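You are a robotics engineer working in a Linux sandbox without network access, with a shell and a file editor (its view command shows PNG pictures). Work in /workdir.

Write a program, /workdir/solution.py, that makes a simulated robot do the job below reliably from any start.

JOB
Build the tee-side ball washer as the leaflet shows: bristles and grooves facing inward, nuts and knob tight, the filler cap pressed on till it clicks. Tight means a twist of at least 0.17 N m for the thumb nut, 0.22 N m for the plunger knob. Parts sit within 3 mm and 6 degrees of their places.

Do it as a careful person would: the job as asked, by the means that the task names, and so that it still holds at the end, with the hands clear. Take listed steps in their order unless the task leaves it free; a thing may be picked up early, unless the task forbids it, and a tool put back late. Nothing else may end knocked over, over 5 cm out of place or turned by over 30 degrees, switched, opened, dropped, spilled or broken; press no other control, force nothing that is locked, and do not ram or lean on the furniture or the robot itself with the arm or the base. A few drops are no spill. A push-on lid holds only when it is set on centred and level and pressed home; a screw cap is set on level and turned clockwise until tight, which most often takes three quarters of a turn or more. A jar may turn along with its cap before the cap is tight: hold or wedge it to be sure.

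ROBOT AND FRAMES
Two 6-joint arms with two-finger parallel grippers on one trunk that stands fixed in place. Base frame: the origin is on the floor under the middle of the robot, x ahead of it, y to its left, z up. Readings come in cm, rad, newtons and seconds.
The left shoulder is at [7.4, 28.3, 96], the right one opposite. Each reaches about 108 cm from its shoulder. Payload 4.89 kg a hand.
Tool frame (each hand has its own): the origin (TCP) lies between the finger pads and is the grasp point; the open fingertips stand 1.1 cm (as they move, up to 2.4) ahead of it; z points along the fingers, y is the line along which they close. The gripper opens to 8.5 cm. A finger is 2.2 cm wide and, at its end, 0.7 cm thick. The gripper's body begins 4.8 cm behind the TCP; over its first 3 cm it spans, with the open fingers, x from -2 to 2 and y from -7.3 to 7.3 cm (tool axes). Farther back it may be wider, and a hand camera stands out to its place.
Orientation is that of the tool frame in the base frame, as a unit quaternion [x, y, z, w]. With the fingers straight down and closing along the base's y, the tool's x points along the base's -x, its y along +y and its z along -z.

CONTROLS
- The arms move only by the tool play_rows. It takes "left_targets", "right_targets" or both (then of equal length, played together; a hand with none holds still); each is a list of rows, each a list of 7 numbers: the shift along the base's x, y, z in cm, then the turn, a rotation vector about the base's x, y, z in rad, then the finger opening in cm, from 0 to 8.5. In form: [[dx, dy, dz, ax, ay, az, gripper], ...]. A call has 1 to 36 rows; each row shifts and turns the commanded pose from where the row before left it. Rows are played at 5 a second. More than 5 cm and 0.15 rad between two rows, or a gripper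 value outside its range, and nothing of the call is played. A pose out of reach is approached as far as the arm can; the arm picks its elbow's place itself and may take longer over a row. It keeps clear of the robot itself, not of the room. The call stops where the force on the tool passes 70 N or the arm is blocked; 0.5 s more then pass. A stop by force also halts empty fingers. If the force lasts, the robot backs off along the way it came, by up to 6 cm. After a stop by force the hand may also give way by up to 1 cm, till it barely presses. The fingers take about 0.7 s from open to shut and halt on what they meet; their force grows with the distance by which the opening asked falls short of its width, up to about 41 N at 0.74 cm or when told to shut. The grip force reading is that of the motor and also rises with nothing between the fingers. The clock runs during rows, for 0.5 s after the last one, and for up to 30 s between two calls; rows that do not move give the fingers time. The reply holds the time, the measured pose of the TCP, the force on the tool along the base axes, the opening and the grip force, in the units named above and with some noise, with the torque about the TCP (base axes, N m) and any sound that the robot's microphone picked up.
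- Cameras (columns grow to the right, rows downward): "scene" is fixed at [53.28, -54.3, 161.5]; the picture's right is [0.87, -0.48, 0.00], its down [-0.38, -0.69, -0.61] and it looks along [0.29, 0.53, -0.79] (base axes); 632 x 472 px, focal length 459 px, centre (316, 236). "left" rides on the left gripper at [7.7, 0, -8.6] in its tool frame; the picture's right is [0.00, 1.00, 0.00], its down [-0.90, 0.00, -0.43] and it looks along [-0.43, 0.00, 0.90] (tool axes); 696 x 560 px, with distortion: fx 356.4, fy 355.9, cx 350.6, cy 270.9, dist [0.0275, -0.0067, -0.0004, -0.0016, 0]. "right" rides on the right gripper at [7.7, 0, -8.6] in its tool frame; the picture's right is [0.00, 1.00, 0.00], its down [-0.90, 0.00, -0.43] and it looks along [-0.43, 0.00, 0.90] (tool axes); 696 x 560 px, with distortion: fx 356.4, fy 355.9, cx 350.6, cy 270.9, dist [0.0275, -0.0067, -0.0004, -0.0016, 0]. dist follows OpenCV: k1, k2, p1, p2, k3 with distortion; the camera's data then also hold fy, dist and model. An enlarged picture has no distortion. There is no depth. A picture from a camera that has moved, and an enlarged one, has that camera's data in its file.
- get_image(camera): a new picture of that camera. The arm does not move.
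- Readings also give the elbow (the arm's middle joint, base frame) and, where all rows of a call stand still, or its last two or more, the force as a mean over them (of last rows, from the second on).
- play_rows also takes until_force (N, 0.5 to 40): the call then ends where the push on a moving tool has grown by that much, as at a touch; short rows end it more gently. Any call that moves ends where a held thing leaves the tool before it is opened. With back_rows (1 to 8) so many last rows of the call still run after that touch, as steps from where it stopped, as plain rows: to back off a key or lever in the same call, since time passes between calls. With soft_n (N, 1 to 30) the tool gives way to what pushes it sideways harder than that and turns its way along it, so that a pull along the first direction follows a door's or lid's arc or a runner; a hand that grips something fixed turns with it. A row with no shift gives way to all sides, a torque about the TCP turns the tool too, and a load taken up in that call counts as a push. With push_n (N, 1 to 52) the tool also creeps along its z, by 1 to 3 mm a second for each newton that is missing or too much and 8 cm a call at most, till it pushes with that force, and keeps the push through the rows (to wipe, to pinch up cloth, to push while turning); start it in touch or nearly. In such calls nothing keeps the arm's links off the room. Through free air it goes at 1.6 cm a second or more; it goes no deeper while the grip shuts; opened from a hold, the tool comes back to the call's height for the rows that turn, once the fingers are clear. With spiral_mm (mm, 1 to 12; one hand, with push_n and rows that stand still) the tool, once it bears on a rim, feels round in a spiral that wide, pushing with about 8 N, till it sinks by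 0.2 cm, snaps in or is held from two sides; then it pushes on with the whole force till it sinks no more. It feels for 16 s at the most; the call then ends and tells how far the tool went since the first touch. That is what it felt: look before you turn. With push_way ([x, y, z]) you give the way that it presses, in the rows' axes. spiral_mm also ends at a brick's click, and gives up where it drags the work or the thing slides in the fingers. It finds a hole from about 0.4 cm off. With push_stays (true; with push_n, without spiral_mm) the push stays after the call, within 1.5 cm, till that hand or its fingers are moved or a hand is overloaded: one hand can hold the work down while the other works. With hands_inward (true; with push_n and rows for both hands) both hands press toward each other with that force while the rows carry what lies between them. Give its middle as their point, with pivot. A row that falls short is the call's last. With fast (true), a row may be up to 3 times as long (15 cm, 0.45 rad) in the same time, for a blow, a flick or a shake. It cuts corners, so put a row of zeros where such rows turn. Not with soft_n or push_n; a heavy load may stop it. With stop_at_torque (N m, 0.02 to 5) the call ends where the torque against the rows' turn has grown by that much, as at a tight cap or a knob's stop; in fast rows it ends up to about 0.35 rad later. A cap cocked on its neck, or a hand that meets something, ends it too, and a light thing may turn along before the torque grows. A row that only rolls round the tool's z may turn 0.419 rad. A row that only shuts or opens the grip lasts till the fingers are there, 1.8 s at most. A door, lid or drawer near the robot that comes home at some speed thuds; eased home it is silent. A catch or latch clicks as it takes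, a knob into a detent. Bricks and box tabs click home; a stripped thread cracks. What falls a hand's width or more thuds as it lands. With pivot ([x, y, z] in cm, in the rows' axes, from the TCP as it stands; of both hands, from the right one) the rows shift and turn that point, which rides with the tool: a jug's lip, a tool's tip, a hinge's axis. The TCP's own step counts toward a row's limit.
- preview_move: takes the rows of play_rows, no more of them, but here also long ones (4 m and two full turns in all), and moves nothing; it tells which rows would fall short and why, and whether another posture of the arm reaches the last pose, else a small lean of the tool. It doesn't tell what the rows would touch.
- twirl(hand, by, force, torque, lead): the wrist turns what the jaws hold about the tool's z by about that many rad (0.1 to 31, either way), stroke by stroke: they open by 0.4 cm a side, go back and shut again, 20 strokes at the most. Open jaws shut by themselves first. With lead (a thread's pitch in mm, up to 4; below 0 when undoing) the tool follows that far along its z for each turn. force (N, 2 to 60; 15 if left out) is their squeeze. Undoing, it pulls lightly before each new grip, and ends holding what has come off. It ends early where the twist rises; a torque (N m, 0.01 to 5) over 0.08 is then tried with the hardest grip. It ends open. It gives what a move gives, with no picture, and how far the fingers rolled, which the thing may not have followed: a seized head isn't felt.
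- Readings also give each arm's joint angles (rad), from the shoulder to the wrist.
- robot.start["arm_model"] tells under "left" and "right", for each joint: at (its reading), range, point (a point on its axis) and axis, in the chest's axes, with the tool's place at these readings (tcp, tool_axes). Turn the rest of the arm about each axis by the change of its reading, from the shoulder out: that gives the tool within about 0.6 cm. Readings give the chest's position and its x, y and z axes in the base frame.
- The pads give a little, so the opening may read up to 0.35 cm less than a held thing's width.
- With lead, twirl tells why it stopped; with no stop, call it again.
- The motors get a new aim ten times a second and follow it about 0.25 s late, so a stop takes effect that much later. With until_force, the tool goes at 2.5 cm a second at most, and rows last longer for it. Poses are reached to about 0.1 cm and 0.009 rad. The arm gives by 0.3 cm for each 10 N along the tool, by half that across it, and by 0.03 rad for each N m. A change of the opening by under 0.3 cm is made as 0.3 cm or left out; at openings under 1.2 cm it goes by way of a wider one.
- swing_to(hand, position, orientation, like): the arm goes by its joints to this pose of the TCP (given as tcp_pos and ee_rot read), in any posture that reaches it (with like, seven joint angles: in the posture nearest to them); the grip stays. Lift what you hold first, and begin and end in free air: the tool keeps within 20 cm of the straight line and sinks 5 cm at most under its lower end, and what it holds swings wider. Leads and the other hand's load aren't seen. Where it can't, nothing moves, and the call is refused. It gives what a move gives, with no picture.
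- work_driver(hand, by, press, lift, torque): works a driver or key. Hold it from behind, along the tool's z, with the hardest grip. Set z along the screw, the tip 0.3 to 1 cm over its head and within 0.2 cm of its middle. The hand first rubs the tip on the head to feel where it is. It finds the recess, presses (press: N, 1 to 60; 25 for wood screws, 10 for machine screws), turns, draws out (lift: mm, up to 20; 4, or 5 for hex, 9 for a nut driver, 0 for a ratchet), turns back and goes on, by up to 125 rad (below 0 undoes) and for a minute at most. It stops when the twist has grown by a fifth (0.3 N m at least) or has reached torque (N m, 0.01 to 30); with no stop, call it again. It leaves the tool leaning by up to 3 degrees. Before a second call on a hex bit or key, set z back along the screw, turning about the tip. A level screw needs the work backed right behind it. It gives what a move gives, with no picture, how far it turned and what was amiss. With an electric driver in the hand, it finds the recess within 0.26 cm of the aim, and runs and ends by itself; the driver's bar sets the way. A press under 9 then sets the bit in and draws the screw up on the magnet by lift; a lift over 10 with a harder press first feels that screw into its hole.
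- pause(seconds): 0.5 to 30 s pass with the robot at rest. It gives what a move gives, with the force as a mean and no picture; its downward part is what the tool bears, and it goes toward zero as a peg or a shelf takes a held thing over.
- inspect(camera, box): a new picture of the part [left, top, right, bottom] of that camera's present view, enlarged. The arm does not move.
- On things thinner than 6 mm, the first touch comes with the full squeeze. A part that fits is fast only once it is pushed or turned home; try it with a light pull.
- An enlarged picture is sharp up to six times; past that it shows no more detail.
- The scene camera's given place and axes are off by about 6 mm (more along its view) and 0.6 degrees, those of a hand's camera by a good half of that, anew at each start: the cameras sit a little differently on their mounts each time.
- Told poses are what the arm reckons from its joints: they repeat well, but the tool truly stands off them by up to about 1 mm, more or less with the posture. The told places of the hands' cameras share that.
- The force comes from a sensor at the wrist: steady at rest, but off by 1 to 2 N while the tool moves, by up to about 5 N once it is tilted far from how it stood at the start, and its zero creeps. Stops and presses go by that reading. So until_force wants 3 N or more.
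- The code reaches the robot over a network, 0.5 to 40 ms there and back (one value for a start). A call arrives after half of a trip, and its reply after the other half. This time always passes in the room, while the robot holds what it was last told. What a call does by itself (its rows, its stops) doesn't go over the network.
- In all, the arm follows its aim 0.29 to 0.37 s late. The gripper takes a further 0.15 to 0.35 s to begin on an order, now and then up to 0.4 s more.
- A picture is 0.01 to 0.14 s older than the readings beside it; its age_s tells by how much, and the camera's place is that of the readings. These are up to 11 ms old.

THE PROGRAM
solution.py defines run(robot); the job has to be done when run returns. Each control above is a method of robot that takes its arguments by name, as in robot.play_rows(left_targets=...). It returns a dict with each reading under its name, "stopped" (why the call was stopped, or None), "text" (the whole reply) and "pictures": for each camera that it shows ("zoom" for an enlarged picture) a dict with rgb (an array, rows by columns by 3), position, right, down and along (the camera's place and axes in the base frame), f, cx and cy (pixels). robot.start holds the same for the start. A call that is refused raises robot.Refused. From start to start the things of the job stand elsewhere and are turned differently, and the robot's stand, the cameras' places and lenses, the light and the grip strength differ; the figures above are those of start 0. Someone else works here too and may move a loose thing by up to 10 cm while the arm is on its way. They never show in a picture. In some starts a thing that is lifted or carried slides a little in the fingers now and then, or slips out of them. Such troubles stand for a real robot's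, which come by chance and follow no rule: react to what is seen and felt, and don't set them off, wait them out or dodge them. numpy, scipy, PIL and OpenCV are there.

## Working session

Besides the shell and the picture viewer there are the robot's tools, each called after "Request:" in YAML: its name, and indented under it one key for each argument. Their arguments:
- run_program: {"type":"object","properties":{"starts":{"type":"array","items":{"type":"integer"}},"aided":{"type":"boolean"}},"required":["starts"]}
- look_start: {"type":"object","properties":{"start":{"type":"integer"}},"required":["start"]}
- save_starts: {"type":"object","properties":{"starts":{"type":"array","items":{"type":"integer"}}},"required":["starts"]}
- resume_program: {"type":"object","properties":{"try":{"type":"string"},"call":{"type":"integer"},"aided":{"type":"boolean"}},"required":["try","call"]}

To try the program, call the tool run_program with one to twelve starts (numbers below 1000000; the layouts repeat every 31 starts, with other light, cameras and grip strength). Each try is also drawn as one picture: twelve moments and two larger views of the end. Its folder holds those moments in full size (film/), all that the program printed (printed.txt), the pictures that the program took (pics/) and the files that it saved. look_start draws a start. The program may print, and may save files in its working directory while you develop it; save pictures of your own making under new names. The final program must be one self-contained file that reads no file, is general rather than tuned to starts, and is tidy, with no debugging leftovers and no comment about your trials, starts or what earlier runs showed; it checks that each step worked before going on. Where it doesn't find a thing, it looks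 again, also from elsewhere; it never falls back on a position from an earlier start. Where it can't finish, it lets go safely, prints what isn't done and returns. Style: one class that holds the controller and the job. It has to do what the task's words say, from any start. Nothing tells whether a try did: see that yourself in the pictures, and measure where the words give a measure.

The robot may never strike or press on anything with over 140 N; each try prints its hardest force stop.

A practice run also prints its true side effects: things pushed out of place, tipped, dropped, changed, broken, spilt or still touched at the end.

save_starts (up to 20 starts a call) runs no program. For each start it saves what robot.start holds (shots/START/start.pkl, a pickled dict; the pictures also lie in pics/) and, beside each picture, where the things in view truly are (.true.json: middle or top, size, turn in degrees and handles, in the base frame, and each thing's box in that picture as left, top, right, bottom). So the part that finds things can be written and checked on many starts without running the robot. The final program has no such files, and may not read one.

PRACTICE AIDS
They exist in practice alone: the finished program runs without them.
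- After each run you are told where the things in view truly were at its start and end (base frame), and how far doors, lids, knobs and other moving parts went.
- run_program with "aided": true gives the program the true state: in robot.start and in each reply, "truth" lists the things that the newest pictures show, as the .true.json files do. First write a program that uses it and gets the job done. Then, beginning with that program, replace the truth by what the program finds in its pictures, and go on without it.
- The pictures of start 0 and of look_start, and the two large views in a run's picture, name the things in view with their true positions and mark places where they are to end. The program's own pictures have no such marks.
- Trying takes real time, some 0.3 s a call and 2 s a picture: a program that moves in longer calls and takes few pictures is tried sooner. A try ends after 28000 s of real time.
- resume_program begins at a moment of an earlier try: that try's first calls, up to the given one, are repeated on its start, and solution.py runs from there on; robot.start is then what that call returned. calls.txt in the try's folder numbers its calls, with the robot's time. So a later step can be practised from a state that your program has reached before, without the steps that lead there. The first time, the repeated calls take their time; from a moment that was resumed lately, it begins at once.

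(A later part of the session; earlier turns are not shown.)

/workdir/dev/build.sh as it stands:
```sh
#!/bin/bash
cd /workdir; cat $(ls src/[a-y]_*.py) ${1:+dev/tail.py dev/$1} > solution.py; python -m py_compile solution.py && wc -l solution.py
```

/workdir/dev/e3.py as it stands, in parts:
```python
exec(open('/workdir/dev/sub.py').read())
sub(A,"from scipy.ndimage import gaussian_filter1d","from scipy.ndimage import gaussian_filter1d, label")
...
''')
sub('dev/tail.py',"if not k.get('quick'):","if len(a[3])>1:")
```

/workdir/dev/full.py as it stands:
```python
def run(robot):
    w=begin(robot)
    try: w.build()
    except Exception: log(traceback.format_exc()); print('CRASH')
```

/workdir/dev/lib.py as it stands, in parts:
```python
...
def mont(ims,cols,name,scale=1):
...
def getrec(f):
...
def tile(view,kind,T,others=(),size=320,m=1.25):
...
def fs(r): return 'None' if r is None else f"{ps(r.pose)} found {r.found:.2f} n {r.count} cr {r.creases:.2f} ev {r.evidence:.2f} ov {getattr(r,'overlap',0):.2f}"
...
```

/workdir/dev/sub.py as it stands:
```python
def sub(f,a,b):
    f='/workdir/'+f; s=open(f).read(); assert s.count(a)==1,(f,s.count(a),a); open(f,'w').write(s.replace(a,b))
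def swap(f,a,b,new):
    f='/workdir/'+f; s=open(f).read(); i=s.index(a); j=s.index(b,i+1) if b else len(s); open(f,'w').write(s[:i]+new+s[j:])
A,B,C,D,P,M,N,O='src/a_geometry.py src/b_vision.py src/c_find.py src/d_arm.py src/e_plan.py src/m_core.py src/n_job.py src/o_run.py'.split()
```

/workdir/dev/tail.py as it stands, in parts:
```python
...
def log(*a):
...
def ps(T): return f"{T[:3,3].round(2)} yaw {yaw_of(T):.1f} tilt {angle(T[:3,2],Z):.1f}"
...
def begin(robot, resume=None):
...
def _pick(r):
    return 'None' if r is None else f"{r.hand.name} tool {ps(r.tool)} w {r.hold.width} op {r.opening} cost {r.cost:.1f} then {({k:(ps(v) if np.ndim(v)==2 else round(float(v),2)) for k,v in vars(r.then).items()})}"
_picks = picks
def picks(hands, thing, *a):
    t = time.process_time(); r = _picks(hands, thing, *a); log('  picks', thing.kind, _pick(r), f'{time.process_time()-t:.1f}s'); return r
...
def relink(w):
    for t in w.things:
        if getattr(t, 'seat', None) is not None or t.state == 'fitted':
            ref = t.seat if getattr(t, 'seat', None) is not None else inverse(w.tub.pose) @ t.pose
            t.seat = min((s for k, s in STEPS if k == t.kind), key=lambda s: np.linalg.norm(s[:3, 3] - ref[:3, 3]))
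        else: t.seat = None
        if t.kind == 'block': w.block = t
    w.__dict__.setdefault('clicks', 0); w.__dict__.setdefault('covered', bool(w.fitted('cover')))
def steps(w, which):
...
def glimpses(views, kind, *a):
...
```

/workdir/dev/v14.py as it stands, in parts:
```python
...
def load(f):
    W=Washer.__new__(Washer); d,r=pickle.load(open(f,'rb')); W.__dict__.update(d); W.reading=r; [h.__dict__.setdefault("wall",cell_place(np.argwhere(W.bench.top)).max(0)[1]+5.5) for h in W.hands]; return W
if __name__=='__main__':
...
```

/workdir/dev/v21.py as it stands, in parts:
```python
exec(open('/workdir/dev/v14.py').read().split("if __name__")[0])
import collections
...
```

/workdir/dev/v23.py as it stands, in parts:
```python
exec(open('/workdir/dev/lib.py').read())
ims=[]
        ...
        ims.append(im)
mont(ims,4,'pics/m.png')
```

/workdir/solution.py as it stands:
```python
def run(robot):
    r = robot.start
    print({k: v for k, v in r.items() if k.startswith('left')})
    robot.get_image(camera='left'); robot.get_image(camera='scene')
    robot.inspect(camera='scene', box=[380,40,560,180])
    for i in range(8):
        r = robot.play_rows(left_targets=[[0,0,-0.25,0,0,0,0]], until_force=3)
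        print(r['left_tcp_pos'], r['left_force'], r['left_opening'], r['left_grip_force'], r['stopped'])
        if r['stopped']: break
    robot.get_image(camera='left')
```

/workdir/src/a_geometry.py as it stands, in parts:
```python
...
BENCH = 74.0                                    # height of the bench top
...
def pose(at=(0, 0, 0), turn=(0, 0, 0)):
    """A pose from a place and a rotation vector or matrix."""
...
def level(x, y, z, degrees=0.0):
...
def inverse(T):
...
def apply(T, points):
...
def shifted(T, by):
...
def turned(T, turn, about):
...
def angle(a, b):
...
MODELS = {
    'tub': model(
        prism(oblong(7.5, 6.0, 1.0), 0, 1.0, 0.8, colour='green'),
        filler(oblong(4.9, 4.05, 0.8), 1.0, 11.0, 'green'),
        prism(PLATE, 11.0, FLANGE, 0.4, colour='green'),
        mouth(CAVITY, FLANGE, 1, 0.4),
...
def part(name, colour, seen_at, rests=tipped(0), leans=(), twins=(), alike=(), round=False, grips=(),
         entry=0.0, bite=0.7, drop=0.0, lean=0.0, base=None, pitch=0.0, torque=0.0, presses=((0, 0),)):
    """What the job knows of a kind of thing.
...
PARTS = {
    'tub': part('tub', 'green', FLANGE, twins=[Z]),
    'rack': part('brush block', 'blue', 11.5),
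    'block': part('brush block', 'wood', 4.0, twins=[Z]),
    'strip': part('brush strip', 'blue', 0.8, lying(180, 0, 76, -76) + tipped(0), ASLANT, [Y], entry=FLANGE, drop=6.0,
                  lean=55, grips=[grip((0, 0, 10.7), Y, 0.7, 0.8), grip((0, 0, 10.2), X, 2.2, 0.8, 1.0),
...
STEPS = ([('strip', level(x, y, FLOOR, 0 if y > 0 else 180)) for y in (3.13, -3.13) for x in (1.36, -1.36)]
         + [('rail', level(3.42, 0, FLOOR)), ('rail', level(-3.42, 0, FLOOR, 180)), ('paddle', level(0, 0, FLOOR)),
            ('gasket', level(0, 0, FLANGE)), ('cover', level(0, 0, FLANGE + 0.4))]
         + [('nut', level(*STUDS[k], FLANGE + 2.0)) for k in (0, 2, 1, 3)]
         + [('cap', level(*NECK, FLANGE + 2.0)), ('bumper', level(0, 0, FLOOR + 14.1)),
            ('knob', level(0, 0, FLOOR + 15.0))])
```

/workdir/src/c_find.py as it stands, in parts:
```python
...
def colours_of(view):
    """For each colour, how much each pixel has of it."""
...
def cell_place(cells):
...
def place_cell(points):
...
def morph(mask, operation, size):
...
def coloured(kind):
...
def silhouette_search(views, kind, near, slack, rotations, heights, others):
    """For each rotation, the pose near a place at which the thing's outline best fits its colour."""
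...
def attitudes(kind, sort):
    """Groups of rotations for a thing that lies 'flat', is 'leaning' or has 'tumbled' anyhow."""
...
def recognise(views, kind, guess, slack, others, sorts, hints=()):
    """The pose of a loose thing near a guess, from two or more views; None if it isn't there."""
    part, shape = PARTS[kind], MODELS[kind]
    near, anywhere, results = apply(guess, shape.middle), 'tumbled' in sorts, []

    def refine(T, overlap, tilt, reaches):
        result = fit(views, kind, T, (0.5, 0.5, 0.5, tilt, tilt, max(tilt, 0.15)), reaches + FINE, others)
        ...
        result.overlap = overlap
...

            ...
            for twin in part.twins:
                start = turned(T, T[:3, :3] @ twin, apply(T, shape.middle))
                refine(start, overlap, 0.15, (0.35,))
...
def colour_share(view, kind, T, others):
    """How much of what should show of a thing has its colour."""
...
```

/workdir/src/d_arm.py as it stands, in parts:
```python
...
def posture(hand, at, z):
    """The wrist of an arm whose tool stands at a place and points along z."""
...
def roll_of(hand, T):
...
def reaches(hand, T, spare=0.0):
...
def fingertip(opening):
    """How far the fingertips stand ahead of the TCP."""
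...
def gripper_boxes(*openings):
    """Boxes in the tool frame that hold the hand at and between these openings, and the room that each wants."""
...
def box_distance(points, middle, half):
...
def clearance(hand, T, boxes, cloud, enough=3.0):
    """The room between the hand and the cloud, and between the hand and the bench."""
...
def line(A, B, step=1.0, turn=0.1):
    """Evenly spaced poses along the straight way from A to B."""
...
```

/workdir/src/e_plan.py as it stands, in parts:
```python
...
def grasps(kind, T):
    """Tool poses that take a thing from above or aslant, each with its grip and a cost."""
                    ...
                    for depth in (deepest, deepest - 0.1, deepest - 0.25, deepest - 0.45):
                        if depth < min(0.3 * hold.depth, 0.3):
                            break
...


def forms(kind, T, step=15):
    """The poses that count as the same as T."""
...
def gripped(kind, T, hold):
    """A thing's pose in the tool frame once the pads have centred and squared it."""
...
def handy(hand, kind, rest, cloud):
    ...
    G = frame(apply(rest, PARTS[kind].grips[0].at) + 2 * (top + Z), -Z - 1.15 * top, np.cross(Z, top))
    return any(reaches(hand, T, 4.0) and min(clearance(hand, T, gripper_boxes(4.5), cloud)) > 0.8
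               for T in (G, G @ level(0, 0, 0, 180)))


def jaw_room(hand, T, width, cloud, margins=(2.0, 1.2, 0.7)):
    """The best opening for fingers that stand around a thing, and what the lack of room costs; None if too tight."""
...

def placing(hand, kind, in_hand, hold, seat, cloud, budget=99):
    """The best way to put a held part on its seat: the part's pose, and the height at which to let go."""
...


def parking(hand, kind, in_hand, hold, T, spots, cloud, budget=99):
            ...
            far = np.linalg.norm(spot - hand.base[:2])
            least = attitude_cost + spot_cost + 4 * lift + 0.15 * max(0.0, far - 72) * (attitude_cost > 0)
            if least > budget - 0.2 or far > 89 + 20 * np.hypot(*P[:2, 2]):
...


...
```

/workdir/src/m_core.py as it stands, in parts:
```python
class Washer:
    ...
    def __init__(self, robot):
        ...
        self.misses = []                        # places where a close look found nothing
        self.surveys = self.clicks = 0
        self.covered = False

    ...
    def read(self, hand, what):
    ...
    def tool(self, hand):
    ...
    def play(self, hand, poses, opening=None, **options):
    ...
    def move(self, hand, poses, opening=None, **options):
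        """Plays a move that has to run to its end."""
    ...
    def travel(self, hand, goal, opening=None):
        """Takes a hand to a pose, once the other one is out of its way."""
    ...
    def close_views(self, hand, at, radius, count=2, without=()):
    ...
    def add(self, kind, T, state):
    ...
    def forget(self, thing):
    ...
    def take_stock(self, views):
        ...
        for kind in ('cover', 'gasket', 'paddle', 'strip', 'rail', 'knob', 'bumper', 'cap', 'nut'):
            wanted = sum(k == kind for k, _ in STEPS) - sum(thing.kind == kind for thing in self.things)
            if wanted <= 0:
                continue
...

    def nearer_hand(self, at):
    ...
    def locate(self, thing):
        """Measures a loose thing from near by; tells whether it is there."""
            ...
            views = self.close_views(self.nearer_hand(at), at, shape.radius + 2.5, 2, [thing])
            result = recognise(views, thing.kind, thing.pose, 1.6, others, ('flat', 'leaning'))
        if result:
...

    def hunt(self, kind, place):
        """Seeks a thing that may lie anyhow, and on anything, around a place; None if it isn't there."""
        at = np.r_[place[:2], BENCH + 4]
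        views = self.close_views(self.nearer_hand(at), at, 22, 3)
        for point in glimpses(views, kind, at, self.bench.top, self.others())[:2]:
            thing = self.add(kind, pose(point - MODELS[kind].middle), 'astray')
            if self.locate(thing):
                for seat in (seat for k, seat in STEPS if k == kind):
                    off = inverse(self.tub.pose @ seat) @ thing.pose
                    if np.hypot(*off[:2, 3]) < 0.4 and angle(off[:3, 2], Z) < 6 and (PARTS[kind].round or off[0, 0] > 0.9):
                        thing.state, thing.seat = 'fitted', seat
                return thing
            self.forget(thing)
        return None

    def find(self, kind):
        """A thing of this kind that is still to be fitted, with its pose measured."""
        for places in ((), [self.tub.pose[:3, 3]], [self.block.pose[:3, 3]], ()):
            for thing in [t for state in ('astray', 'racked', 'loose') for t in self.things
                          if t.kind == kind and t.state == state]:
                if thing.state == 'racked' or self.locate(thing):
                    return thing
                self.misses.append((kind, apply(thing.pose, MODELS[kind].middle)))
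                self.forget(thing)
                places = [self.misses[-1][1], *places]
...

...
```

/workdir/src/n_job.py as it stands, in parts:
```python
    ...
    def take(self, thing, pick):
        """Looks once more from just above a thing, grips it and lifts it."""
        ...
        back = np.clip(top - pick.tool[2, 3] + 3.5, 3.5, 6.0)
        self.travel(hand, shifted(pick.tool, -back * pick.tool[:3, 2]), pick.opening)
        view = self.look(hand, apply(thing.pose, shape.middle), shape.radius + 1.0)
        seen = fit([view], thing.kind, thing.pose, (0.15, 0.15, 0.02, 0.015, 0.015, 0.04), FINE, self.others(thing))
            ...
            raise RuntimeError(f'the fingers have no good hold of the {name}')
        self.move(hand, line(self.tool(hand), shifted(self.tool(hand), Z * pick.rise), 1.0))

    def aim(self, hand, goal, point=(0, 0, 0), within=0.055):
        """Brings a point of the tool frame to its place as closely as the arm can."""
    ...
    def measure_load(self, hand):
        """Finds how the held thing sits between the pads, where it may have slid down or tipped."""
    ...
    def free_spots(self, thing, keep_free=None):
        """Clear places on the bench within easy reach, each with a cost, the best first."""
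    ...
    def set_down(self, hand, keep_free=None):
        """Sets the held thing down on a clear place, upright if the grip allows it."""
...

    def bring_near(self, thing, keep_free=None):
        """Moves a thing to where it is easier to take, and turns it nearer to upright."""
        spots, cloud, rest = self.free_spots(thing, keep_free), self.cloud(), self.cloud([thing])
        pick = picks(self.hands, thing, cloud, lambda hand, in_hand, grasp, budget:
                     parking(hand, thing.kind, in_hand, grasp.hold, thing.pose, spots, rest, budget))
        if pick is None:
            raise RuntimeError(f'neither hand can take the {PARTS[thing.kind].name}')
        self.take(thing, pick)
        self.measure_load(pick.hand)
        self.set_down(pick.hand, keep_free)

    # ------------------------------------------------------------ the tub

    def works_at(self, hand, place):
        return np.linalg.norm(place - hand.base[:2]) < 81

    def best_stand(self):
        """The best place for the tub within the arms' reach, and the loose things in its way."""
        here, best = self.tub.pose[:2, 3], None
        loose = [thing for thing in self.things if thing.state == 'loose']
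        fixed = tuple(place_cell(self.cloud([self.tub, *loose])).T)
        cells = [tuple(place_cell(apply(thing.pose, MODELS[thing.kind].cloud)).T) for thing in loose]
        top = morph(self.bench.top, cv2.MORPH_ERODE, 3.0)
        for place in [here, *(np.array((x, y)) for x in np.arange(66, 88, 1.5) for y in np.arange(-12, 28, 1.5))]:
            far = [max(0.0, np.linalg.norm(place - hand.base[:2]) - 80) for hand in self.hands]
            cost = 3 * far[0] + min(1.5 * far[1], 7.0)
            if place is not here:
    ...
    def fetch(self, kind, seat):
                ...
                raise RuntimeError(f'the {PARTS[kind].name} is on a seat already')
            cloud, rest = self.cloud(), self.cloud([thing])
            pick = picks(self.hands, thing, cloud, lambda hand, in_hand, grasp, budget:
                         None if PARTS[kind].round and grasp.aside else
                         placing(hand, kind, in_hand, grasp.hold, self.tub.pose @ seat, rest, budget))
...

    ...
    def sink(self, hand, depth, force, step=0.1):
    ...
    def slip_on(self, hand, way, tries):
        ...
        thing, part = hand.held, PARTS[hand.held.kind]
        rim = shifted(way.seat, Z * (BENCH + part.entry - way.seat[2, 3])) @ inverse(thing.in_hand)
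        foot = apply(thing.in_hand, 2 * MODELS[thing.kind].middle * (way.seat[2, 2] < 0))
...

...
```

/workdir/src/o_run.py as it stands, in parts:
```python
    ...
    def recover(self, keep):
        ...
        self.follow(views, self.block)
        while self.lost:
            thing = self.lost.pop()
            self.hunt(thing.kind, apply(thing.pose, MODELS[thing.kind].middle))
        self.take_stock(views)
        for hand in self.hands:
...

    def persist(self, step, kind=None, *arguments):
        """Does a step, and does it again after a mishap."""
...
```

```bash
cd /workdir; cat > /tmp/e.py <<'E'
exec(open('/workdir/dev/sub.py').read())
sub(P,"if depth < min(0.3 * hold.depth, 0.3):","if depth < min(0.3 * hold.depth, 0.18):")
sub(P,"""    return any(reaches(hand, T, 4.0) and min(clearance(hand, T, gripper_boxes(4.5), cloud)) > 0.8
""","""    return any(reaches(hand, T, 4.0) and clearance(hand, T, gripper_boxes(4.5), cloud)[0] > 0.8
""")
swap(P,"def picks(","def placing(",'''def way_in(hand, G, width, rise, cloud, rest):
    """The opening with which a hand can come to a grasp and lift from it, and its cost; None if it can't."""
    behind = [shifted(G, -back * G[:3, 2]) for back in (5, 2.5, 9)]
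    lifted = shifted(G, Z * rise)
    if not all(reaches(hand, T, 0.4) for T in (G, lifted, behind[0])):
        return None
    jaws = jaw_room(hand, G, width, cloud)
    if jaws and all(clearance(hand, T, gripper_boxes(opening), rest, 1.0)[0] > 0.1
                    for T, opening in [(lifted, width)] + [(T, jaws.opening) for T in behind]):
        return jaws
    return None


def picks(hands, thing, cloud, rest, failed, further_cost):
    """The best way to take a thing, unlike those that failed; further_cost plans what follows, within a budget."""
    best, rise = None, 5.0 if thing.state == 'racked' else 2.5
    options = list(grasps(thing.kind, thing.pose))
    for grasp in options:
        grasp.cost += 2.0 * sum(np.linalg.norm((T - grasp.tool)[:3, 3]) < 1.0 and (T * grasp.tool)[:3, :3].sum() > 2.85
                                for T in failed)
    for grasp in sorted(options, key=lambda grasp: grasp.cost):
        if best and grasp.cost > best.cost - 0.3:
            break
        G = grasp.tool
        for hand in hands:
            jaws = way_in(hand, G, grasp.hold.width, rise, cloud, rest)
            if jaws:
                in_hand = gripped(thing.kind, inverse(G) @ thing.pose, grasp.hold)
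                cost = grasp.cost + 0.15 * abs(roll_of(hand, G)) + jaws.cost
                further = further_cost(hand, in_hand, grasp, best.cost - 0.1 - cost if best else 99)
                if further and (best is None or cost + further.cost < best.cost):
                    best = Record(hand=hand, tool=G, hold=grasp.hold, opening=jaws.opening, rise=rise,
                                  cost=cost + further.cost)
    return best


def dragging(hands, thing, cloud, area):
    """The best way to draw a thing into the open with the shut fingers pressed on it."""
    shape, boxes = MODELS[thing.kind], gripper_boxes(0)
    own, middle = apply(thing.pose, shape.cloud), apply(thing.pose, shape.middle)
    at = own[np.argmax(own[:, 2] - np.linalg.norm((own - middle)[:, :2], axis=1))]
    high = cloud[cloud[:, 2] > own[:, 2].min() + 0.3]

    def room(shift):
        return box_distance(apply(inverse(shifted(thing.pose, shift)), high), shape.middle, shape.half)

    tools = []
    for lean in np.radians((0, 15, 30, 45)):
        for heading in range(0, 360, 30):
            for roll in range(0, 360, 90) if lean else (0,):
                R = level(0, 0, 0, heading) @ pose(turn=Y * (np.pi - lean)) @ level(0, 0, 0, roll)
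                edge = np.r_[-np.sign(R[2, :2].round(2)) * (1.1, 0.7), fingertip(0)]
                tools.append(shifted(R, at - apply(R, edge)))
    ways = [level(0, 0, 0, heading)[:3, 0] * length for heading in range(0, 360, 20) for length in (4, 8)]
    least = min(room(0), 0.8) - 0.15
    for way in sorted(ways, key=lambda way: 0.03 * (middle + way)[0] - min(room(way), 7)):
        if area[tuple(place_cell(middle + way))] and all(room(way * s) > least for s in np.linspace(0.1, 1, 10)):
            for G in tools:
                poses = [shifted(G, way * s) for s in (0, 0.5, 1)] + [shifted(G, -4 * G[:3, 2])]
                for hand in hands:
                    if all(reaches(hand, T, 0.4) and min(clearance(hand, T, boxes, cloud)) > 0.25 for T in poses):
                        return Record(hand=hand, tool=G, way=way)
    return None


''')
sub(N,"""        self.travel(hand, shifted(pick.tool, -back * pick.tool[:3, 2]), pick.opening)
""","""        self.failed.append(pick.tool)
        self.travel(hand, shifted(pick.tool, -back * pick.tool[:3, 2]), pick.opening)
""")
sub(N,"""        self.move(hand, line(self.tool(hand), shifted(self.tool(hand), Z * pick.rise), 1.0))
""","""        self.move(hand, line(self.tool(hand), shifted(self.tool(hand), Z * pick.rise), 1.0))
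        self.failed.pop()
""")
swap(N,"    def bring_near(self","    # ------------------------------------------------------------ the tub",'''    def bring_near(self, thing, keep_free=None):
        """Moves a thing to where it is easier to take, and turns it nearer to upright."""
        spots, rest = self.free_spots(thing, keep_free), self.cloud([thing])
        pick = picks(self.hands, thing, self.cloud(), rest, self.failed, lambda hand, in_hand, grasp, budget:
                     parking(hand, thing.kind, in_hand, grasp.hold, thing.pose, spots, rest, budget))
        if pick is None:
            return self.drag(thing)
        self.take(thing, pick)
        self.measure_load(pick.hand)
        self.set_down(pick.hand, keep_free)

    def drag(self, thing):
        """Draws a thing that no grip can get at into the open."""
        plan = dragging(self.hands, thing, self.cloud([thing]), morph(self.bench.top, cv2.MORPH_ERODE, 10.0))
        if plan is None or thing.state == 'racked':
            raise RuntimeError(f'neither hand can take the {PARTS[thing.kind].name}')
        hand, back = plan.hand, -4 * plan.tool[:3, 2]
        self.travel(hand, shifted(plan.tool, back), 0)
        self.move(hand, line(self.tool(hand), shifted(plan.tool, Z * 0.6), 0.5), until_force=7)
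        self.sink(hand, 0.9, 4)
        start = self.tool(hand)
        self.play(hand, line(start, shifted(start, plan.way), 0.4), push_n=7, push_way=[0, 0, -1])
        thing.pose, thing.state = shifted(thing.pose, (self.tool(hand) - start)[:3, 3] * (1, 1, 0)), 'astray'
        self.move(hand, line(self.tool(hand), shifted(self.tool(hand), back + Z), 1.0))

''')
sub(N,"""            cloud, rest = self.cloud(), self.cloud([thing])
            pick = picks(self.hands, thing, cloud, lambda hand, in_hand, grasp, budget:
""","""            rest = self.cloud([thing])
            pick = picks(self.hands, thing, self.cloud(), rest, self.failed, lambda hand, in_hand, grasp, budget:
""")
sub(M,"""        self.surveys = self.clicks = 0
""","""        self.failed = []                        # tool poses of grasps that went wrong
        self.surveys = self.clicks = 0
""")
swap(M,"    def hunt(self","    def find(self",'''    def hunt(self, kind, place):
        """Seeks a thing that may lie anyhow, and on anything, around a place; None if it isn't there."""
        at, others = np.r_[place[:2], BENCH + 4], self.others()
        views = self.close_views(self.nearer_hand(at), at, 22, 3)
        seats = [seat for k, seat in STEPS if k == kind and not any(thing.seat is seat for thing in others)]
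        points = [apply(self.tub.pose @ seat, MODELS[kind].middle) for seat in seats
                  if np.median([colour_share(view, kind, self.tub.pose @ seat, others) for view in views]) > 0.6]
        for point in (glimpses(views, kind, at, morph(self.bench.top, cv2.MORPH_DILATE, 8.0), others)[:2] + points):
            thing = self.add(kind, pose(point - MODELS[kind].middle), 'astray')
            if self.locate(thing):
                for seat in seats:
                    off = inverse(self.tub.pose @ seat) @ thing.pose
                    if np.hypot(*off[:2, 3]) < 0.4 and any(angle(T[:3, 2], Z) < 6 and T[0, 0] > 0.9
                                                           for T in forms(kind, off)):
                        thing.state, thing.seat = 'fitted', seat
                return thing
            self.forget(thing)
        return None

    def missing(self, kind):
        """How many things of a kind are not accounted for."""
        return sum(k == kind for k, _ in STEPS) - sum(thing.kind == kind for thing in self.things)

''')
sub(M,"wanted = sum(k == kind for k, _ in STEPS) - sum(thing.kind == kind for thing in self.things)\n","wanted = self.missing(kind)\n")
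sub(O,"""        while self.lost:
            thing = self.lost.pop()
            self.hunt(thing.kind, apply(thing.pose, MODELS[thing.kind].middle))
""","""        self.lost = [thing for thing in self.lost if self.missing(thing.kind) > 0
                     and not self.hunt(thing.kind, apply(thing.pose, MODELS[thing.kind].middle))]
""")
sub('dev/tail.py',""" then {({k:(ps(v) if np.ndim(v)==2 else round(float(v),2)) for k,v in vars(r.then).items()})}""","")
sub('dev/tail.py',"w.__dict__.setdefault('clicks', 0);","w.__dict__.setdefault('clicks', 0); w.__dict__.setdefault('failed', []); [h.__dict__.setdefault('wall', cell_place(np.argwhere(w.bench.top)).max(0)[1] + 5.5) for h in w.hands];")
sub('dev/v14.py',"W.reading=r;","W.reading=r; W.__dict__.setdefault('failed',[]);")
E
python /tmp/e.py; cat >> dev/tail.py <<'E'
_parking = parking
def parking(*a):
    r = _parking(*a)
    if len(a) == 7: log('  parking', 'None' if r is None else f'{ps(r.rest)} lift {r.lift:.2f} cost {r.cost:.1f}')
    return r
_dragging = dragging
def dragging(*a):
    t = time.process_time(); r = _dragging(*a); log('  dragging', r and (r.hand.name, ps(r.tool), r.way), f'{time.process_time()-t:.1f}s'); return r
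E
cat > dev/v22.py <<'E'
exec(open('/workdir/dev/v14.py').read().split("if __name__")[0])
for s,n in [tuple(map(int,a.split(':'))) for a in sys.argv[1:]]:
    W=load(f'runs/022_start{s}/state_{n}.pkl')
    for thing in [t for t in W.things if t.state=='astray']:
        t=time.time()
        spots, cloud, rest = W.free_spots(thing), W.cloud(), W.cloud([thing])
        pick = picks(W.hands, thing, cloud, rest, [], lambda hand, in_hand, grasp, budget: parking(hand, thing.kind, in_hand, grasp.hold, thing.pose, spots, rest, budget))
        print(s,n,thing.kind,len(spots), pick and (pick.hand.name,ps(pick.tool),pick.hold.at,pick.cost), f'{time.time()-t:.1f}s'); t=time.time()
        r=dragging(W.hands,thing,rest,morph(W.bench.top, cv2.MORPH_ERODE, 10.0)); print('    drag',r and (r.hand.name, ps(r.tool), r.way), f'{time.time()-t:.1f}s')
E
python dev/v22.py 11:283 14:335 15:382 16:243 18:94 19:330 24:242 30:295
```

```text
11 283 nut 40 None 11.7s
    drag ('right', '[ 76.246 -34.997  77.504] yaw 180.00 tilt 180.00', array([-4.   , -6.928,  0.   ])) 0.1s
14 335 strip 40 None 2.6s
    drag ('left', '[62.556  5.046 78.615] yaw 90.00 tilt 165.00', array([0.695, 3.939, 0.   ])) 0.2s
15 382 strip 40 ('left', '[78.357 17.684 77.257] yaw -64.90 tilt 152.43', array([ 0.  , -0.75,  6.5 ]), np.float64(14.568607105956744)) 1.1s
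    drag ('left', '[78.026 16.517 78.555] yaw 180.00 tilt 180.00', array([2.   , 3.464, 0.   ])) 0.1s
16 243 paddle 20 None 3.6s
    drag ('left', '[78.866 12.322 77.626] yaw 60.00 tilt 165.00', array([ 7.518, -2.736,  0.   ])) 0.4s
18 94 strip 40 ('left', '[79.641 17.013 76.494] yaw 57.92 tilt 180.00', array([0. , 0. , 6.5]), np.float64(19.446714138817587)) 1.8s
    drag ('left', '[79.912 17.444 78.624] yaw 180.00 tilt 180.00', array([ 6.128, -5.142,  0.   ])) 0.1s
19 330 paddle 34 None 0.0s
    drag ('left', '[70.643 52.497 78.262] yaw 180.00 tilt 180.00', array([-7.518,  2.736,  0.   ])) 0.1s
24 242 nut 40 None 18.1s
    drag ('left', '[75.644  9.975 77.572] yaw 60.00 tilt 135.00', array([7.518, 2.736, 0.   ])) 1.6s
30 295 paddle 24 ('left', '[70.407 17.802 76.107] yaw -137.76 tilt 172.00', array([0. , 0. , 8.2]), np.float64(22.736980157930716)) 3.6s
    drag ('left', '[70.221 17.633 77.424] yaw 150.00 tilt 180.00', array([-4.,  0.,  0.])) 0.2s
```

```bash
cd /workdir; sed -i 's/cv2.MORPH_ERODE, 10.0))/cv2.MORPH_ERODE, 14.0))/' src/n_job.py; cat > dev/x7.py <<'E'
import glob as _g
def resume(robot, pattern):
    for f in _g.glob(pattern):
        if abs(pickle.load(open(f, 'rb'))[1]['clock'] - robot.start['clock']) < 0.3 and np.allclose(pickle.load(open(f, 'rb'))[1]['left_tcp_pos'], robot.start['left_tcp_pos'], atol=0.3):
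            return begin(robot, f)
    raise SystemExit('no state')
def run(robot):
    w = resume(robot, '/workdir/runs/022_start*/state_*.pkl')
    kind = next((t.kind for t in w.things if t.state == 'astray'), None)
    k = next(k for k, (kk, seat) in enumerate(STEPS) if kk == kind and not any(t.seat is seat for t in w.things))
    try: w.persist(w.fit_part, *STEPS[k]); print('RESULT ok', kind)
    except Exception: log(traceback.format_exc()); print('FAILED')
E
dev/build.sh x7.py
```

```text
2197 solution.py
```

Request:
resume_program:
  try: "022_start16"
  call: 243
  aided: true

```text
start 16: the program ran to its end; ended at 714 s after 64 calls; force stops 0; side effects: none; picture: runs/024_start16/film.png
truly, at the start (base frame, cm): washer tub middle [79.0, 5.3, 81.5], turned 80.0 degrees; brush strip middle [84.2, 37.2, 80.4], turned -112.0 degrees; brush strip middle [82.3, 32.6, 80.4], turned -112.0 degrees; brush strip middle [80.4, 27.9, 80.4], turned -112.0 degrees; brush strip middle [78.6, 23.3, 80.4], turned -112.0 degrees; guide rail middle [77.4, 41.0, 80.4], turned -112.0 degrees; guide rail middle [75.8, 36.8, 80.4], turned -112.0 degrees; ball paddle middle [72.4, 28.5, 82.8], turned -112.0 degrees; lid gasket middle [96.3, -12.8, 74.9], turned -62.0 degrees; washer cover middle [73.7, -13.1, 75.6], turned 76.0 degrees; splash bumper middle [101.9, -41.5, 74.4], turned -71.0 degrees; thumb nut middle [75.0, -43.3, 74.5], turned 50.0 degrees; thumb nut middle [82.2, -27.0, 75.5], turned -127.0 degrees; thumb nut middle [84.9, -44.5, 74.5], turned 118.0 degrees; thumb nut middle [62.1, 4.2, 74.5], turned 135.0 degrees; plunger knob middle [103.8, -26.6, 76.0], turned -180.0 degrees
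truly, at the end (base frame, cm): washer tub middle [73.7, 1.7, 81.5], turned 99.0 degrees; brush strip middle [84.2, 37.2, 80.4], turned -112.0 degrees; brush strip middle [82.3, 32.6, 80.4], turned -112.0 degrees; brush strip middle [80.4, 27.9, 80.4], turned -112.0 degrees; brush strip middle [71.6, 0.0, 81.2], turned 99.0 degrees; guide rail middle [73.2, 5.1, 81.2], turned 98.0 degrees; guide rail middle [75.8, 36.8, 80.4], turned -112.0 degrees; ball paddle middle [73.6, 1.7, 83.6], turned -82.0 degrees; lid gasket middle [96.3, -12.8, 74.9], turned -62.0 degrees; washer cover middle [88.0, 54.5, 75.6], turned 106.0 degrees; splash bumper middle [101.9, -41.5, 74.4], turned -71.0 degrees; thumb nut middle [75.0, -43.3, 74.5], turned 50.0 degrees; thumb nut middle [82.2, -27.0, 75.5], turned -127.0 degrees; thumb nut middle [84.9, -44.5, 74.5], turned 118.0 degrees; thumb nut middle [62.1, 4.2, 74.5], turned 135.0 degrees; plunger knob middle [103.8, -26.6, 76.0], turned -180.0 degrees
RESULT ok paddle
```

Request:
resume_program:
  try: "022_start24"
  call: 242
  aided: true

```text
start 24: the program ran to its end; ended at 814 s after 74 calls; force stops 0; side effects: tw nut1 on the floor; picture: runs/025_start24/film.png
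truly, at the start (base frame, cm): washer tub middle [80.7, 5.2, 81.5], turned -85.0 degrees; brush strip middle [74.4, 42.3, 80.4], turned -60.0 degrees; brush strip middle [76.9, 37.9, 80.4], turned -60.0 degrees; brush strip middle [79.5, 33.6, 80.4], turned -60.0 degrees; brush strip middle [82.0, 29.3, 80.4], turned -60.0 degrees; guide rail middle [67.3, 39.3, 80.4], turned -60.0 degrees; guide rail middle [69.6, 35.4, 80.4], turned -60.0 degrees; ball paddle middle [74.1, 27.6, 82.8], turned -60.0 degrees; lid gasket middle [99.0, -17.2, 74.8], turned -82.0 degrees; washer cover middle [69.5, -11.9, 75.6], turned -95.0 degrees; splash bumper middle [82.9, -11.0, 75.2], turned 36.0 degrees; thumb nut middle [100.3, -33.7, 74.5], turned 62.0 degrees; thumb nut middle [85.1, -37.2, 75.5], turned -14.0 degrees; thumb nut middle [90.9, -45.9, 74.5], turned 78.0 degrees; thumb nut middle [79.3, -21.4, 74.5], turned 164.0 degrees; plunger knob middle [74.9, -43.1, 76.0], turned -110.0 degrees
truly, at the end (base frame, cm): washer tub middle [67.7, 7.0, 81.5], turned -86.0 degrees; brush strip middle [74.4, 42.3, 80.4], turned -60.0 degrees; brush strip middle [76.9, 37.9, 80.4], turned -60.0 degrees; brush strip middle [79.5, 33.6, 80.4], turned -60.0 degrees; brush strip middle [82.0, 29.3, 80.4], turned -60.0 degrees; guide rail middle [67.3, 39.3, 80.4], turned -60.0 degrees; guide rail middle [69.6, 35.4, 80.4], turned -60.0 degrees; ball paddle middle [74.1, 27.6, 82.8], turned -60.0 degrees; lid gasket middle [67.7, 7.1, 86.0], turned -87.0 degrees; washer cover middle [67.8, 7.1, 87.8], turned -86.0 degrees; splash bumper middle [82.9, -11.0, 75.2], turned 36.0 degrees; thumb nut middle [100.3, -33.7, 74.5], turned 62.0 degrees; thumb nut middle [90.9, -45.9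, 74.5], turned 78.0 degrees; thumb nut middle [72.4, 3.0, 88.3], turned -128.0 degrees; plunger knob middle [74.9, -43.1, 76.0], turned -110.0 degrees; filler cap middle [105.9, -37.1, 74.6], turned 178.0 degrees
Trouble: stopped in row 16 (left hand): the held thing left the tool; the commanded pose is now the measured one
RESULT ok nut
```

```bash
cd /workdir; dev/L 024_start16 243 400 200 | grep -v " fit "; echo; dev/L 025_start24 242 275 260 | grep -v " fit "
```

```text
243 STEP paddle
249 recognise paddle [245, 247, 249] [72.34 17.43 74.5 ] yaw 55.0 tilt 90.0 found 0.74 n 337 cr 0.96 ev 0.58 ov 0.73 14.4s
249 located paddle TRUE-EST [-0.01 -0.05 -0. ] yaw -125.0 tilt 90 (est 55.0 90.0)
249 picks paddle None 3.9s
249 picks paddle None 3.9s
249 dragging ('left', '[78.86 12.33 77.63] yaw 60.0 tilt 165.0', array([ 7.518, -2.736, 0. ])) 0.4s
253 > rows l push_n=7 push_way=[0, 0, -1] [86.36, 9.58, 77.51] F [-2.6, 0.4, 6.8] T [0.11, -0.02, -0.02] op 0.0 gf 13.0 
260 recognise paddle [256, 258, 260] [79.85 14.73 74.48] yaw 55.2 tilt 90.0 found 0.73 n 331 cr 0.96 ev 0.55 ov 0.77 15.2s
260 located paddle TRUE-EST [ 0.05 -0.08 -0. ] yaw -125.0 tilt 90 (est 55.2 90.0)
260 picks paddle None 2.3s
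260 picks paddle left tool [89.3 8.17 75.97] yaw 145.2 tilt 180.0 w 6.0 op 8.0 cost 19.3 2.3s
265 took paddle [89.34, 8.06, 78.53] F [-0.3, 0.4, -1.4] T [-0.07, -0.07, -0.02] op 6.0 gf 22.9 
266 in_hand [11.511 -0.029 1.49 ] [-57.3 -0.1 0.2] op 6.0
266 load TRUE-EST [ 0.05 0.04 -0.04] yaw -125.0 tilt 90 (est 55.0 90.6)
266 parking [78.52 53.69 74.5 ] yaw -95.0 tilt 90.0 lift 0.00 cost 17.1
269 in_hand [11.533 0.001 1.491] [-57.3 -0.2 0.2] op 6.0
269 load TRUE-EST [-0.04 -0.01 -0.04] yaw 85.0 tilt 90 (est -95.2 90.0)
276 recognise paddle [274, 276] None 1.6s
282 glimpses [278, 280, 282] [[70.6, 54.0, 76.1]]
288 recognise paddle [284, 286, 288] [78.52 53.53 74.51] yaw -95.2 tilt 89.9 found 0.84 n 334 cr 0.86 ev 0.72 ov 0.70 15.1s
288 located paddle TRUE-EST [-0. 0.03 -0. ] yaw 85.0 tilt 90 (est -95.2 90.0)
288 hunt paddle [70. 54.] astray [78.52 53.53 74.5 ] yaw -95.2 tilt 90.0 TRUE-EST [-0. 0.03 -0. ] yaw 85.0 tilt 90 (est -95.2 90.0) 16s
288 picks paddle left tool [66.19 54.65 76.05] yaw -5.2 tilt 124.0 w 6.0 op 8.0 cost 10.7 1.7s
293 took paddle [66.19, 54.77, 78.49] F [-0.5, 0.9, -2.2] T [-0.07, -0.17, -0.01] op 6.0 gf 22.4 
294 in_hand [ 5.675 -0.064 11.074] [-32.1 0. -47.4] op 6.0
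294 load TRUE-EST [ 0.03 -0. 0.04] yaw 85.0 tilt 90 (est -95.7 89.8)
296 in_hand [ 5.694 -0.082 11.078] [-32.1 0.3 -47.5] op 6.0
296 load TRUE-EST [0.05 0.08 0. ] yaw -82.0 tilt 1 (est 98.6 0.5)
307 gauge paddle -0.03 TRUE-EST [-0.04 0.05 0.05] yaw -82.0 tilt 0 (est 98.6 0.0)

242 STEP nut
248 recognise nut [244, 246, 248] [75.17 9.2 75.08] yaw -12.4 tilt 179.7 found 0.81 n 250 cr 0.98 ev 0.61 ov 0.78 3.1s
248 located nut TRUE-EST [ 0.03 -0. -0.04] yaw -64.0 tilt 180 (est -12.4 180.0)
248 picks nut None 17.7s
248 picks nut left tool [75.64 9.35 76.79] yaw 17.6 tilt 148.0 w 2.28 op 4.279 cost 18.1 18.5s
255 took nut [75.56, 9.37, 79.33] F [0.3, 0.9, -2.2] T [-0.15, 0.21, 0.06] op 2.27 gf 26.9 
256 in_hand [ 0.471 -0.043 1.744] [30.3 0.1 48.6] op 2.27
256 load TRUE-EST [ 0.05 -0.06 0.04] yaw -64.0 tilt 180 (est -12.8 179.9)
256 parking [66.67 59.32 75.14] yaw -102.9 tilt 90.0 lift 0.63 cost 12.0
258 > rows l [64.88, 59.82, 92.22] F [0.9, 0.3, 4.5] T [0.09, 0.61, -0.05] op 0.0 gf 21.5 heard: thud | stopped in row 16 (left hand): the held thing left the tool; the commanded pose is now the measured one
258 TROUBLE RuntimeError('stopped in row 16 (left hand): the held thing left the tool; the commanded pose is now the measured one') @ move < go < travel < set_down < bring_near < fetch < put_on < fit_part
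259 > rows l [64.89, 59.82, 92.2] F [0.8, 0.3, 4.5] T [0.1, 0.61, -0.04] op 0.0 gf 21.6 heard: thud, thud, thud, thud
260 > rows r [46.03, -46.96, 108.03] F [0.0, -0.7, 0.3] T [0.08, -0.01, 0.0] op 8.53 gf 0.1 heard: thud, thud, thud
```

```bash
cd /workdir; cat > /tmp/m.py <<'E'
exec(open('/workdir/dev/lib.py').read())
V,kind,T,a,k,r=getrec('runs/024_start16/rec_276_paddle.pkl')
print(ps(a[0]),a[1],a[3])
q=fit(V,kind,a[0],(.5,.5,.5,.15,.15,.15),(0.35,)+FINE,a[2]); print(fs(q))
for rot in attitudes(kind,'flat'):
    f=silhouette_search(V,kind,apply(a[0],MODELS[kind].middle),1.6,rot,[74.5,74.75,77],a[2])[:2]; print([(round(s,2),ps(T)) for s,T in f])
mont([tile(v,kind,q.pose,a[2],500) for v in V]+[cv2.resize((colours_of(v)['gold']*255).astype(np.uint8),(500,400))[...,None].repeat(3,2) for v in V],2,'pics/m.png')
E
python /tmp/m.py
```

```text
[78.519 53.688 74.5  ] yaw -95.01 tilt 90.00 1.6 ('flat', 'leaning')
[78.515 53.588 74.626] yaw -95.16 tilt 90.74 found 0.90 n 215 cr 0.86 ev 0.76 ov 0.00
[(0.57, '[63.748 55.044 74.5  ] yaw 85.00 tilt 90.00'), (0.5, '[63.717 54.027 77.   ] yaw 90.00 tilt 90.00')]
[(0.33, '[77.226 56.577 77.   ] yaw -40.00 tilt 90.00'), (0.3, '[77.286 50.691 77.   ] yaw -60.00 tilt 90.00')]
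[(-2.08, '[70.64  54.027 68.85 ] yaw 105.00 tilt 0.00'), (-2.08, '[70.64  54.334 68.85 ] yaw 95.00 tilt 0.00')]
```

View /workdir/pics/m.png

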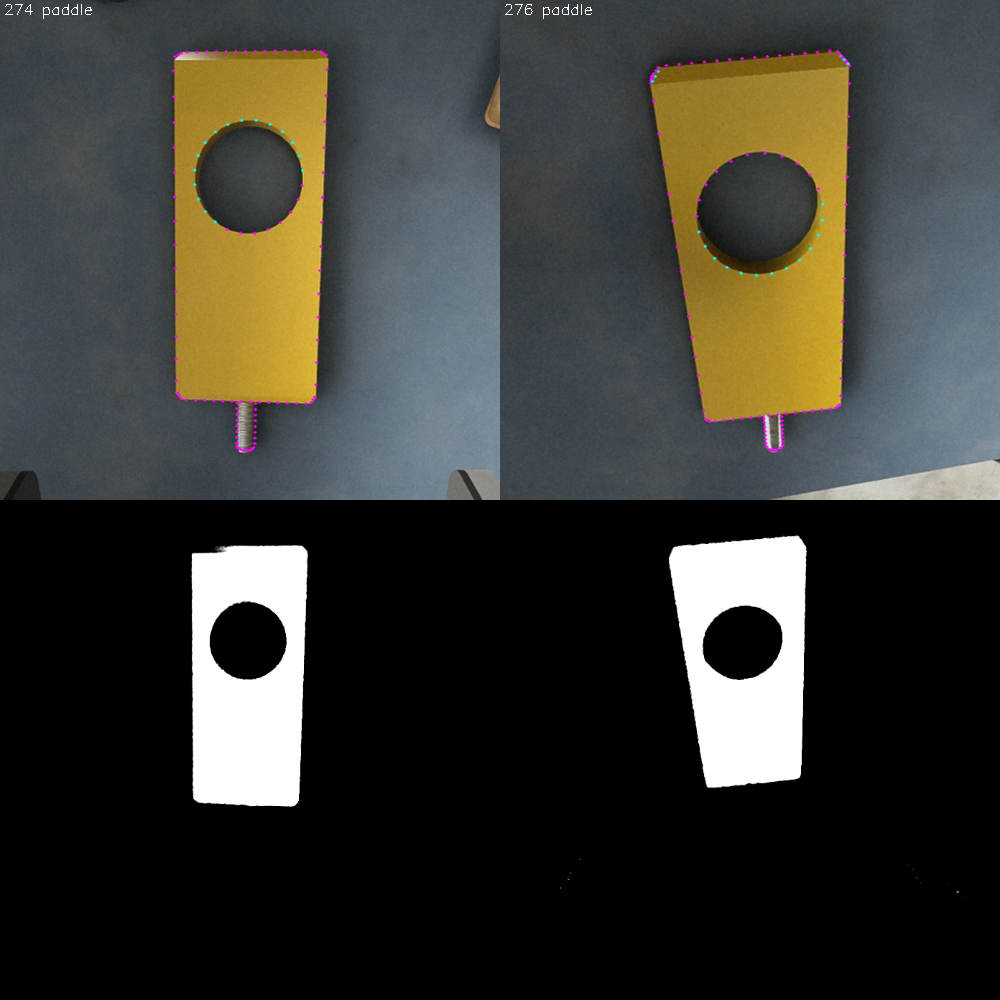

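```bash
cd /workdir; cat > /tmp/e.py <<'E'
exec(open('/workdir/dev/sub.py').read())
sub(C,"""    near, anywhere, results = apply(guess, shape.middle), 'tumbled' in sorts, []
""","""    near, anywhere, results = apply(guess, shape.middle), 'tumbled' in sorts, []
    body = np.concatenate([solid.corners for solid in coloured(kind)])
""")
sub(C,"start = turned(T, T[:3, :3] @ twin, apply(T, shape.middle))","start = T @ turned(np.eye(4), twin, (body.min(0) + body.max(0)) / 2)")
sub(M,"result = recognise(views, thing.kind, thing.pose, 1.6, others, ('flat', 'leaning'))","result = recognise(views, thing.kind, thing.pose, 1.6, others, ('flat', 'leaning'), [thing.pose])")
sub(P,"least = attitude_cost + spot_cost + 4 * lift +","least = attitude_cost + spot_cost + 10 * lift +")
E
python /tmp/e.py; grep -n "picks rail" runs/022_start15/log.txt | cut -c1-150; dev/L 022_start15 50 135 170 | grep -v "fit rail" | head -70
```

```text
32:[67 138s/165]   picks rail left tool [77.89 47.57 85.44] yaw -158.8 tilt 180.0 w 1.6 op 3.6 cost 2.7 then {'seat': '[69.97  4.73 75.4 ] yaw -78.9 t
65:[115 229s/424]   picks rail right tool [62.06 34.72 76.51] yaw -152.9 tilt 132.0 w 2.2 op 4.2 cost 10.7 then {'seat': '[69.96  4.75 87.  ] yaw -78.
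169:[299 527s/780]   picks rail left tool [76.26 51.83 85.44] yaw -159.0 tilt 180.0 w 1.6 op 3.6 cost 2.7 then {'seat': '[70.    4.06 75.4 ] yaw -79.2
50 stand [79.334 18.373] -> [69. 6.] [] cost 3.8 0.0s
52 fit tub 52 [79.32 18.39 73.99] y-100.3 f0.94 n246 d [-0.01 0.01 -0.01] [-0. 0.1 0.1]
67 calibrate left [69.31 8.08 74. ] yaw -78.9 tilt 0.0 found 0.91 n 1317 cr 0.79 ev 2.00 ov 0.00 [ 0.222 0.003 -0.301] [-1.358 0.772 2.359]
67 stand [69.311 8.084] -> [69.311 8.084] [] cost 1.1 0.0s
67 STEP rail
67 picks rail left tool [77.89 47.57 85.44] yaw -158.8 tilt 180.0 w 1.6 op 3.6 cost 2.7 then {'seat': '[69.97 4.73 75.4 ] yaw -78.9 tilt 0.0', 'height': 2.5, 'cost': 2.66
75 took rail [77.94, 47.57, 90.41] F [-0.3, 0.4, -1.7] T [-0.04, -0.03, -0.02] op 1.6 gf 28.4 
76 in_hand [ 0.058 0.007 10.809] [ -0. -0.1 -57.3] op 1.6
76 load TRUE-EST [-0.08 -0.05 -0. ] yaw -69.0 tilt 0 (est -68.5 0.2)
78 > rows l [76.71, 41.18, 102.46] F [-0.2, 0.2, -0.6] T [-0.01, -0.02, 0.0] op 2.33 gf 0.1 heard: thud
80 DROPPED rail move 1 [76.6 41.2 91.7]
80 TROUBLE RuntimeError('let fall') @ move < go < travel < line_up < put_on < fit_part
103 glimpses [99, 101, 103] [[65.9, 36.7, 76.0], [92.2, 38.5, 92.2], [92.3, 28.5, 89.3]]
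109 recognise rail [105, 107, 109] [60.84 34.11 74.83] yaw -151.8 tilt 90.0 found 0.97 n 239 cr 0.99 ev 0.72 ov 0.50 18.7s
109 located rail TRUE-EST [-0.01 -0.05 -0. ] yaw 41.0 tilt 90 (est 28.2 90.0)
109 hunt rail [77. 41.] astray [60.84 34.11 74.8 ] yaw 28.2 tilt 90.0 TRUE-EST [-0.01 -0.05 -0. ] yaw 41.0 tilt 90 (est 28.2 90.0) 19s
109 stock 3.8s [84, 85, 87, 88] tub [69.3 8.1 81.5] -79/0; block [83.1 45.3 76. ] -69/0; cover [70.4 67.1 75.9] -148/1; gasket [95.8 17.3 74.3] -98/0; knob [87.9 5.5 76. 
109 STEP rail
115 recognise rail [111, 113, 115] [60.83 34.1 74.82] yaw -136.8 tilt 90.0 found 1.00 n 239 cr 0.99 ev 0.76 ov 0.74 18.1s
115 located rail TRUE-EST [ 0. -0.04 -0. ] yaw 41.0 tilt 90 (est 43.2 90.0)
115 picks rail right tool [62.06 34.72 76.51] yaw -152.9 tilt 132.0 w 2.2 op 4.2 cost 10.7 then {'seat': '[69.96 4.75 87. ] yaw -78.7 tilt 180.0', 'height': 3.25, 'cost':
123 took rail [62.13, 34.73, 79.02] F [1.4, 3.7, 1.0] T [-0.45, 0.23, -0.29] op 2.2 gf 29.0 
124 in_hand [ 2.146 -0.001 0.156] [-38.4 0. 42.5] op 2.2
124 load TRUE-EST [-0.12 -0.07 -0.03] yaw 99.0 tilt 90 (est -141.3 89.9)
126 in_hand [2.153 0.028 0.153] [-38.3 0.2 42.6] op 2.2
126 load TRUE-EST [-0.06 -0.03 0.14] yaw -79.0 tilt 0 (est -78.7 180.0)
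127 fit tub 127 [69.32 8.06 73.98] y-79.1 f0.87 n127 d [ 0.03 -0.04 -0.02] [-0. -0. -0.5]
129 > rows r until_force=5 [70.28, 3.03, 88.35] F [0.1, 1.6, 2.7] T [-0.39, -0.02, 0.1] op 2.2 gf 29.1 stopped in row 36 TOUCH 
131 > rows r until_force=5 [70.28, 3.05, 88.32] F [0.2, 1.9, 2.7] T [-0.38, -0.07, 0.05] op 2.2 gf 29.0 stopped in row 11 TOUCH 
```

```bash
cd /workdir; cat > /tmp/e.py <<'E'
exec(open('/workdir/dev/sub.py').read())
sub(N,"rim = shifted(way.seat, Z * (BENCH + part.entry - way.seat[2, 3])) @ inverse(thing.in_hand)","rim = shifted(way.seat, Z * (part.entry - thing.seat[2, 3])) @ inverse(thing.in_hand)")
E
python /tmp/e.py; dev/build.sh full.py; cat dev/sum.py; cat > /tmp/m.py <<'E'
exec(open('/workdir/dev/lib.py').read())
for s in range(31):
    st=pickle.load(open(f'shots/{s}/start.pkl','rb'))
    h=Record(base=np.array([6,42,96.]),side=1,wall=68)
    print(s,round(posture(h,np.array(st['left_tcp_pos']),-Z).leftmost),end='; ')
E
python /tmp/m.py
```

```text
2190 solution.py
import sys,re,glob
for d in sorted(sum([glob.glob(a) for a in sys.argv[1:]],[])):
    out=[];cur=None
    for l in open(d+'/log.txt'):
        m=re.match(r'\[(\d+) (\d+)s/(\d+)\]\s+(.*)',l)
        if not m: continue
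        n,t,rt,s=m.groups()
        if s.startswith('STEP'):
            cur=[s[5:8],0,'',0,0]; out.append(cur)
        elif s.startswith('TROUBLE'): out.append(f'!{n}'); 
        elif cur:
            if 'until_force=5' in s and 'TOUCH' in s: cur[1]+=1
            if s.startswith('gauge'): cur[2]=s.split()[2]
            if s.startswith('took'): cur[3]+=1
            if s.startswith('> twirl'): cur[4]+=1
    print(d[5:],f'{t}s/{rt}',' '.join(c if isinstance(c,str) else c[0]+(f'x{c[3]}' if c[3]>1 else '')+(f'p{c[1]}' if c[1] else '')+(f't{c[4]}' if c[4] else '')+(f'({c[2]})' if c[2] and abs(float(c[2]))>0.12 else '') for c in out)[:420])
0 53; 1 52; 2 53; 3 45; 4 59; 5 72; 6 47; 7 45; 8 42; 9 53; 10 50; 11 48; 12 46; 13 45; 14 47; 15 61; 16 42; 17 56; 18 46; 19 47; 20 53; 21 48; 22 52; 23 72; 24 43; 25 59; 26 73; 27 52; 28 57; 29 53; 30 51; 
```

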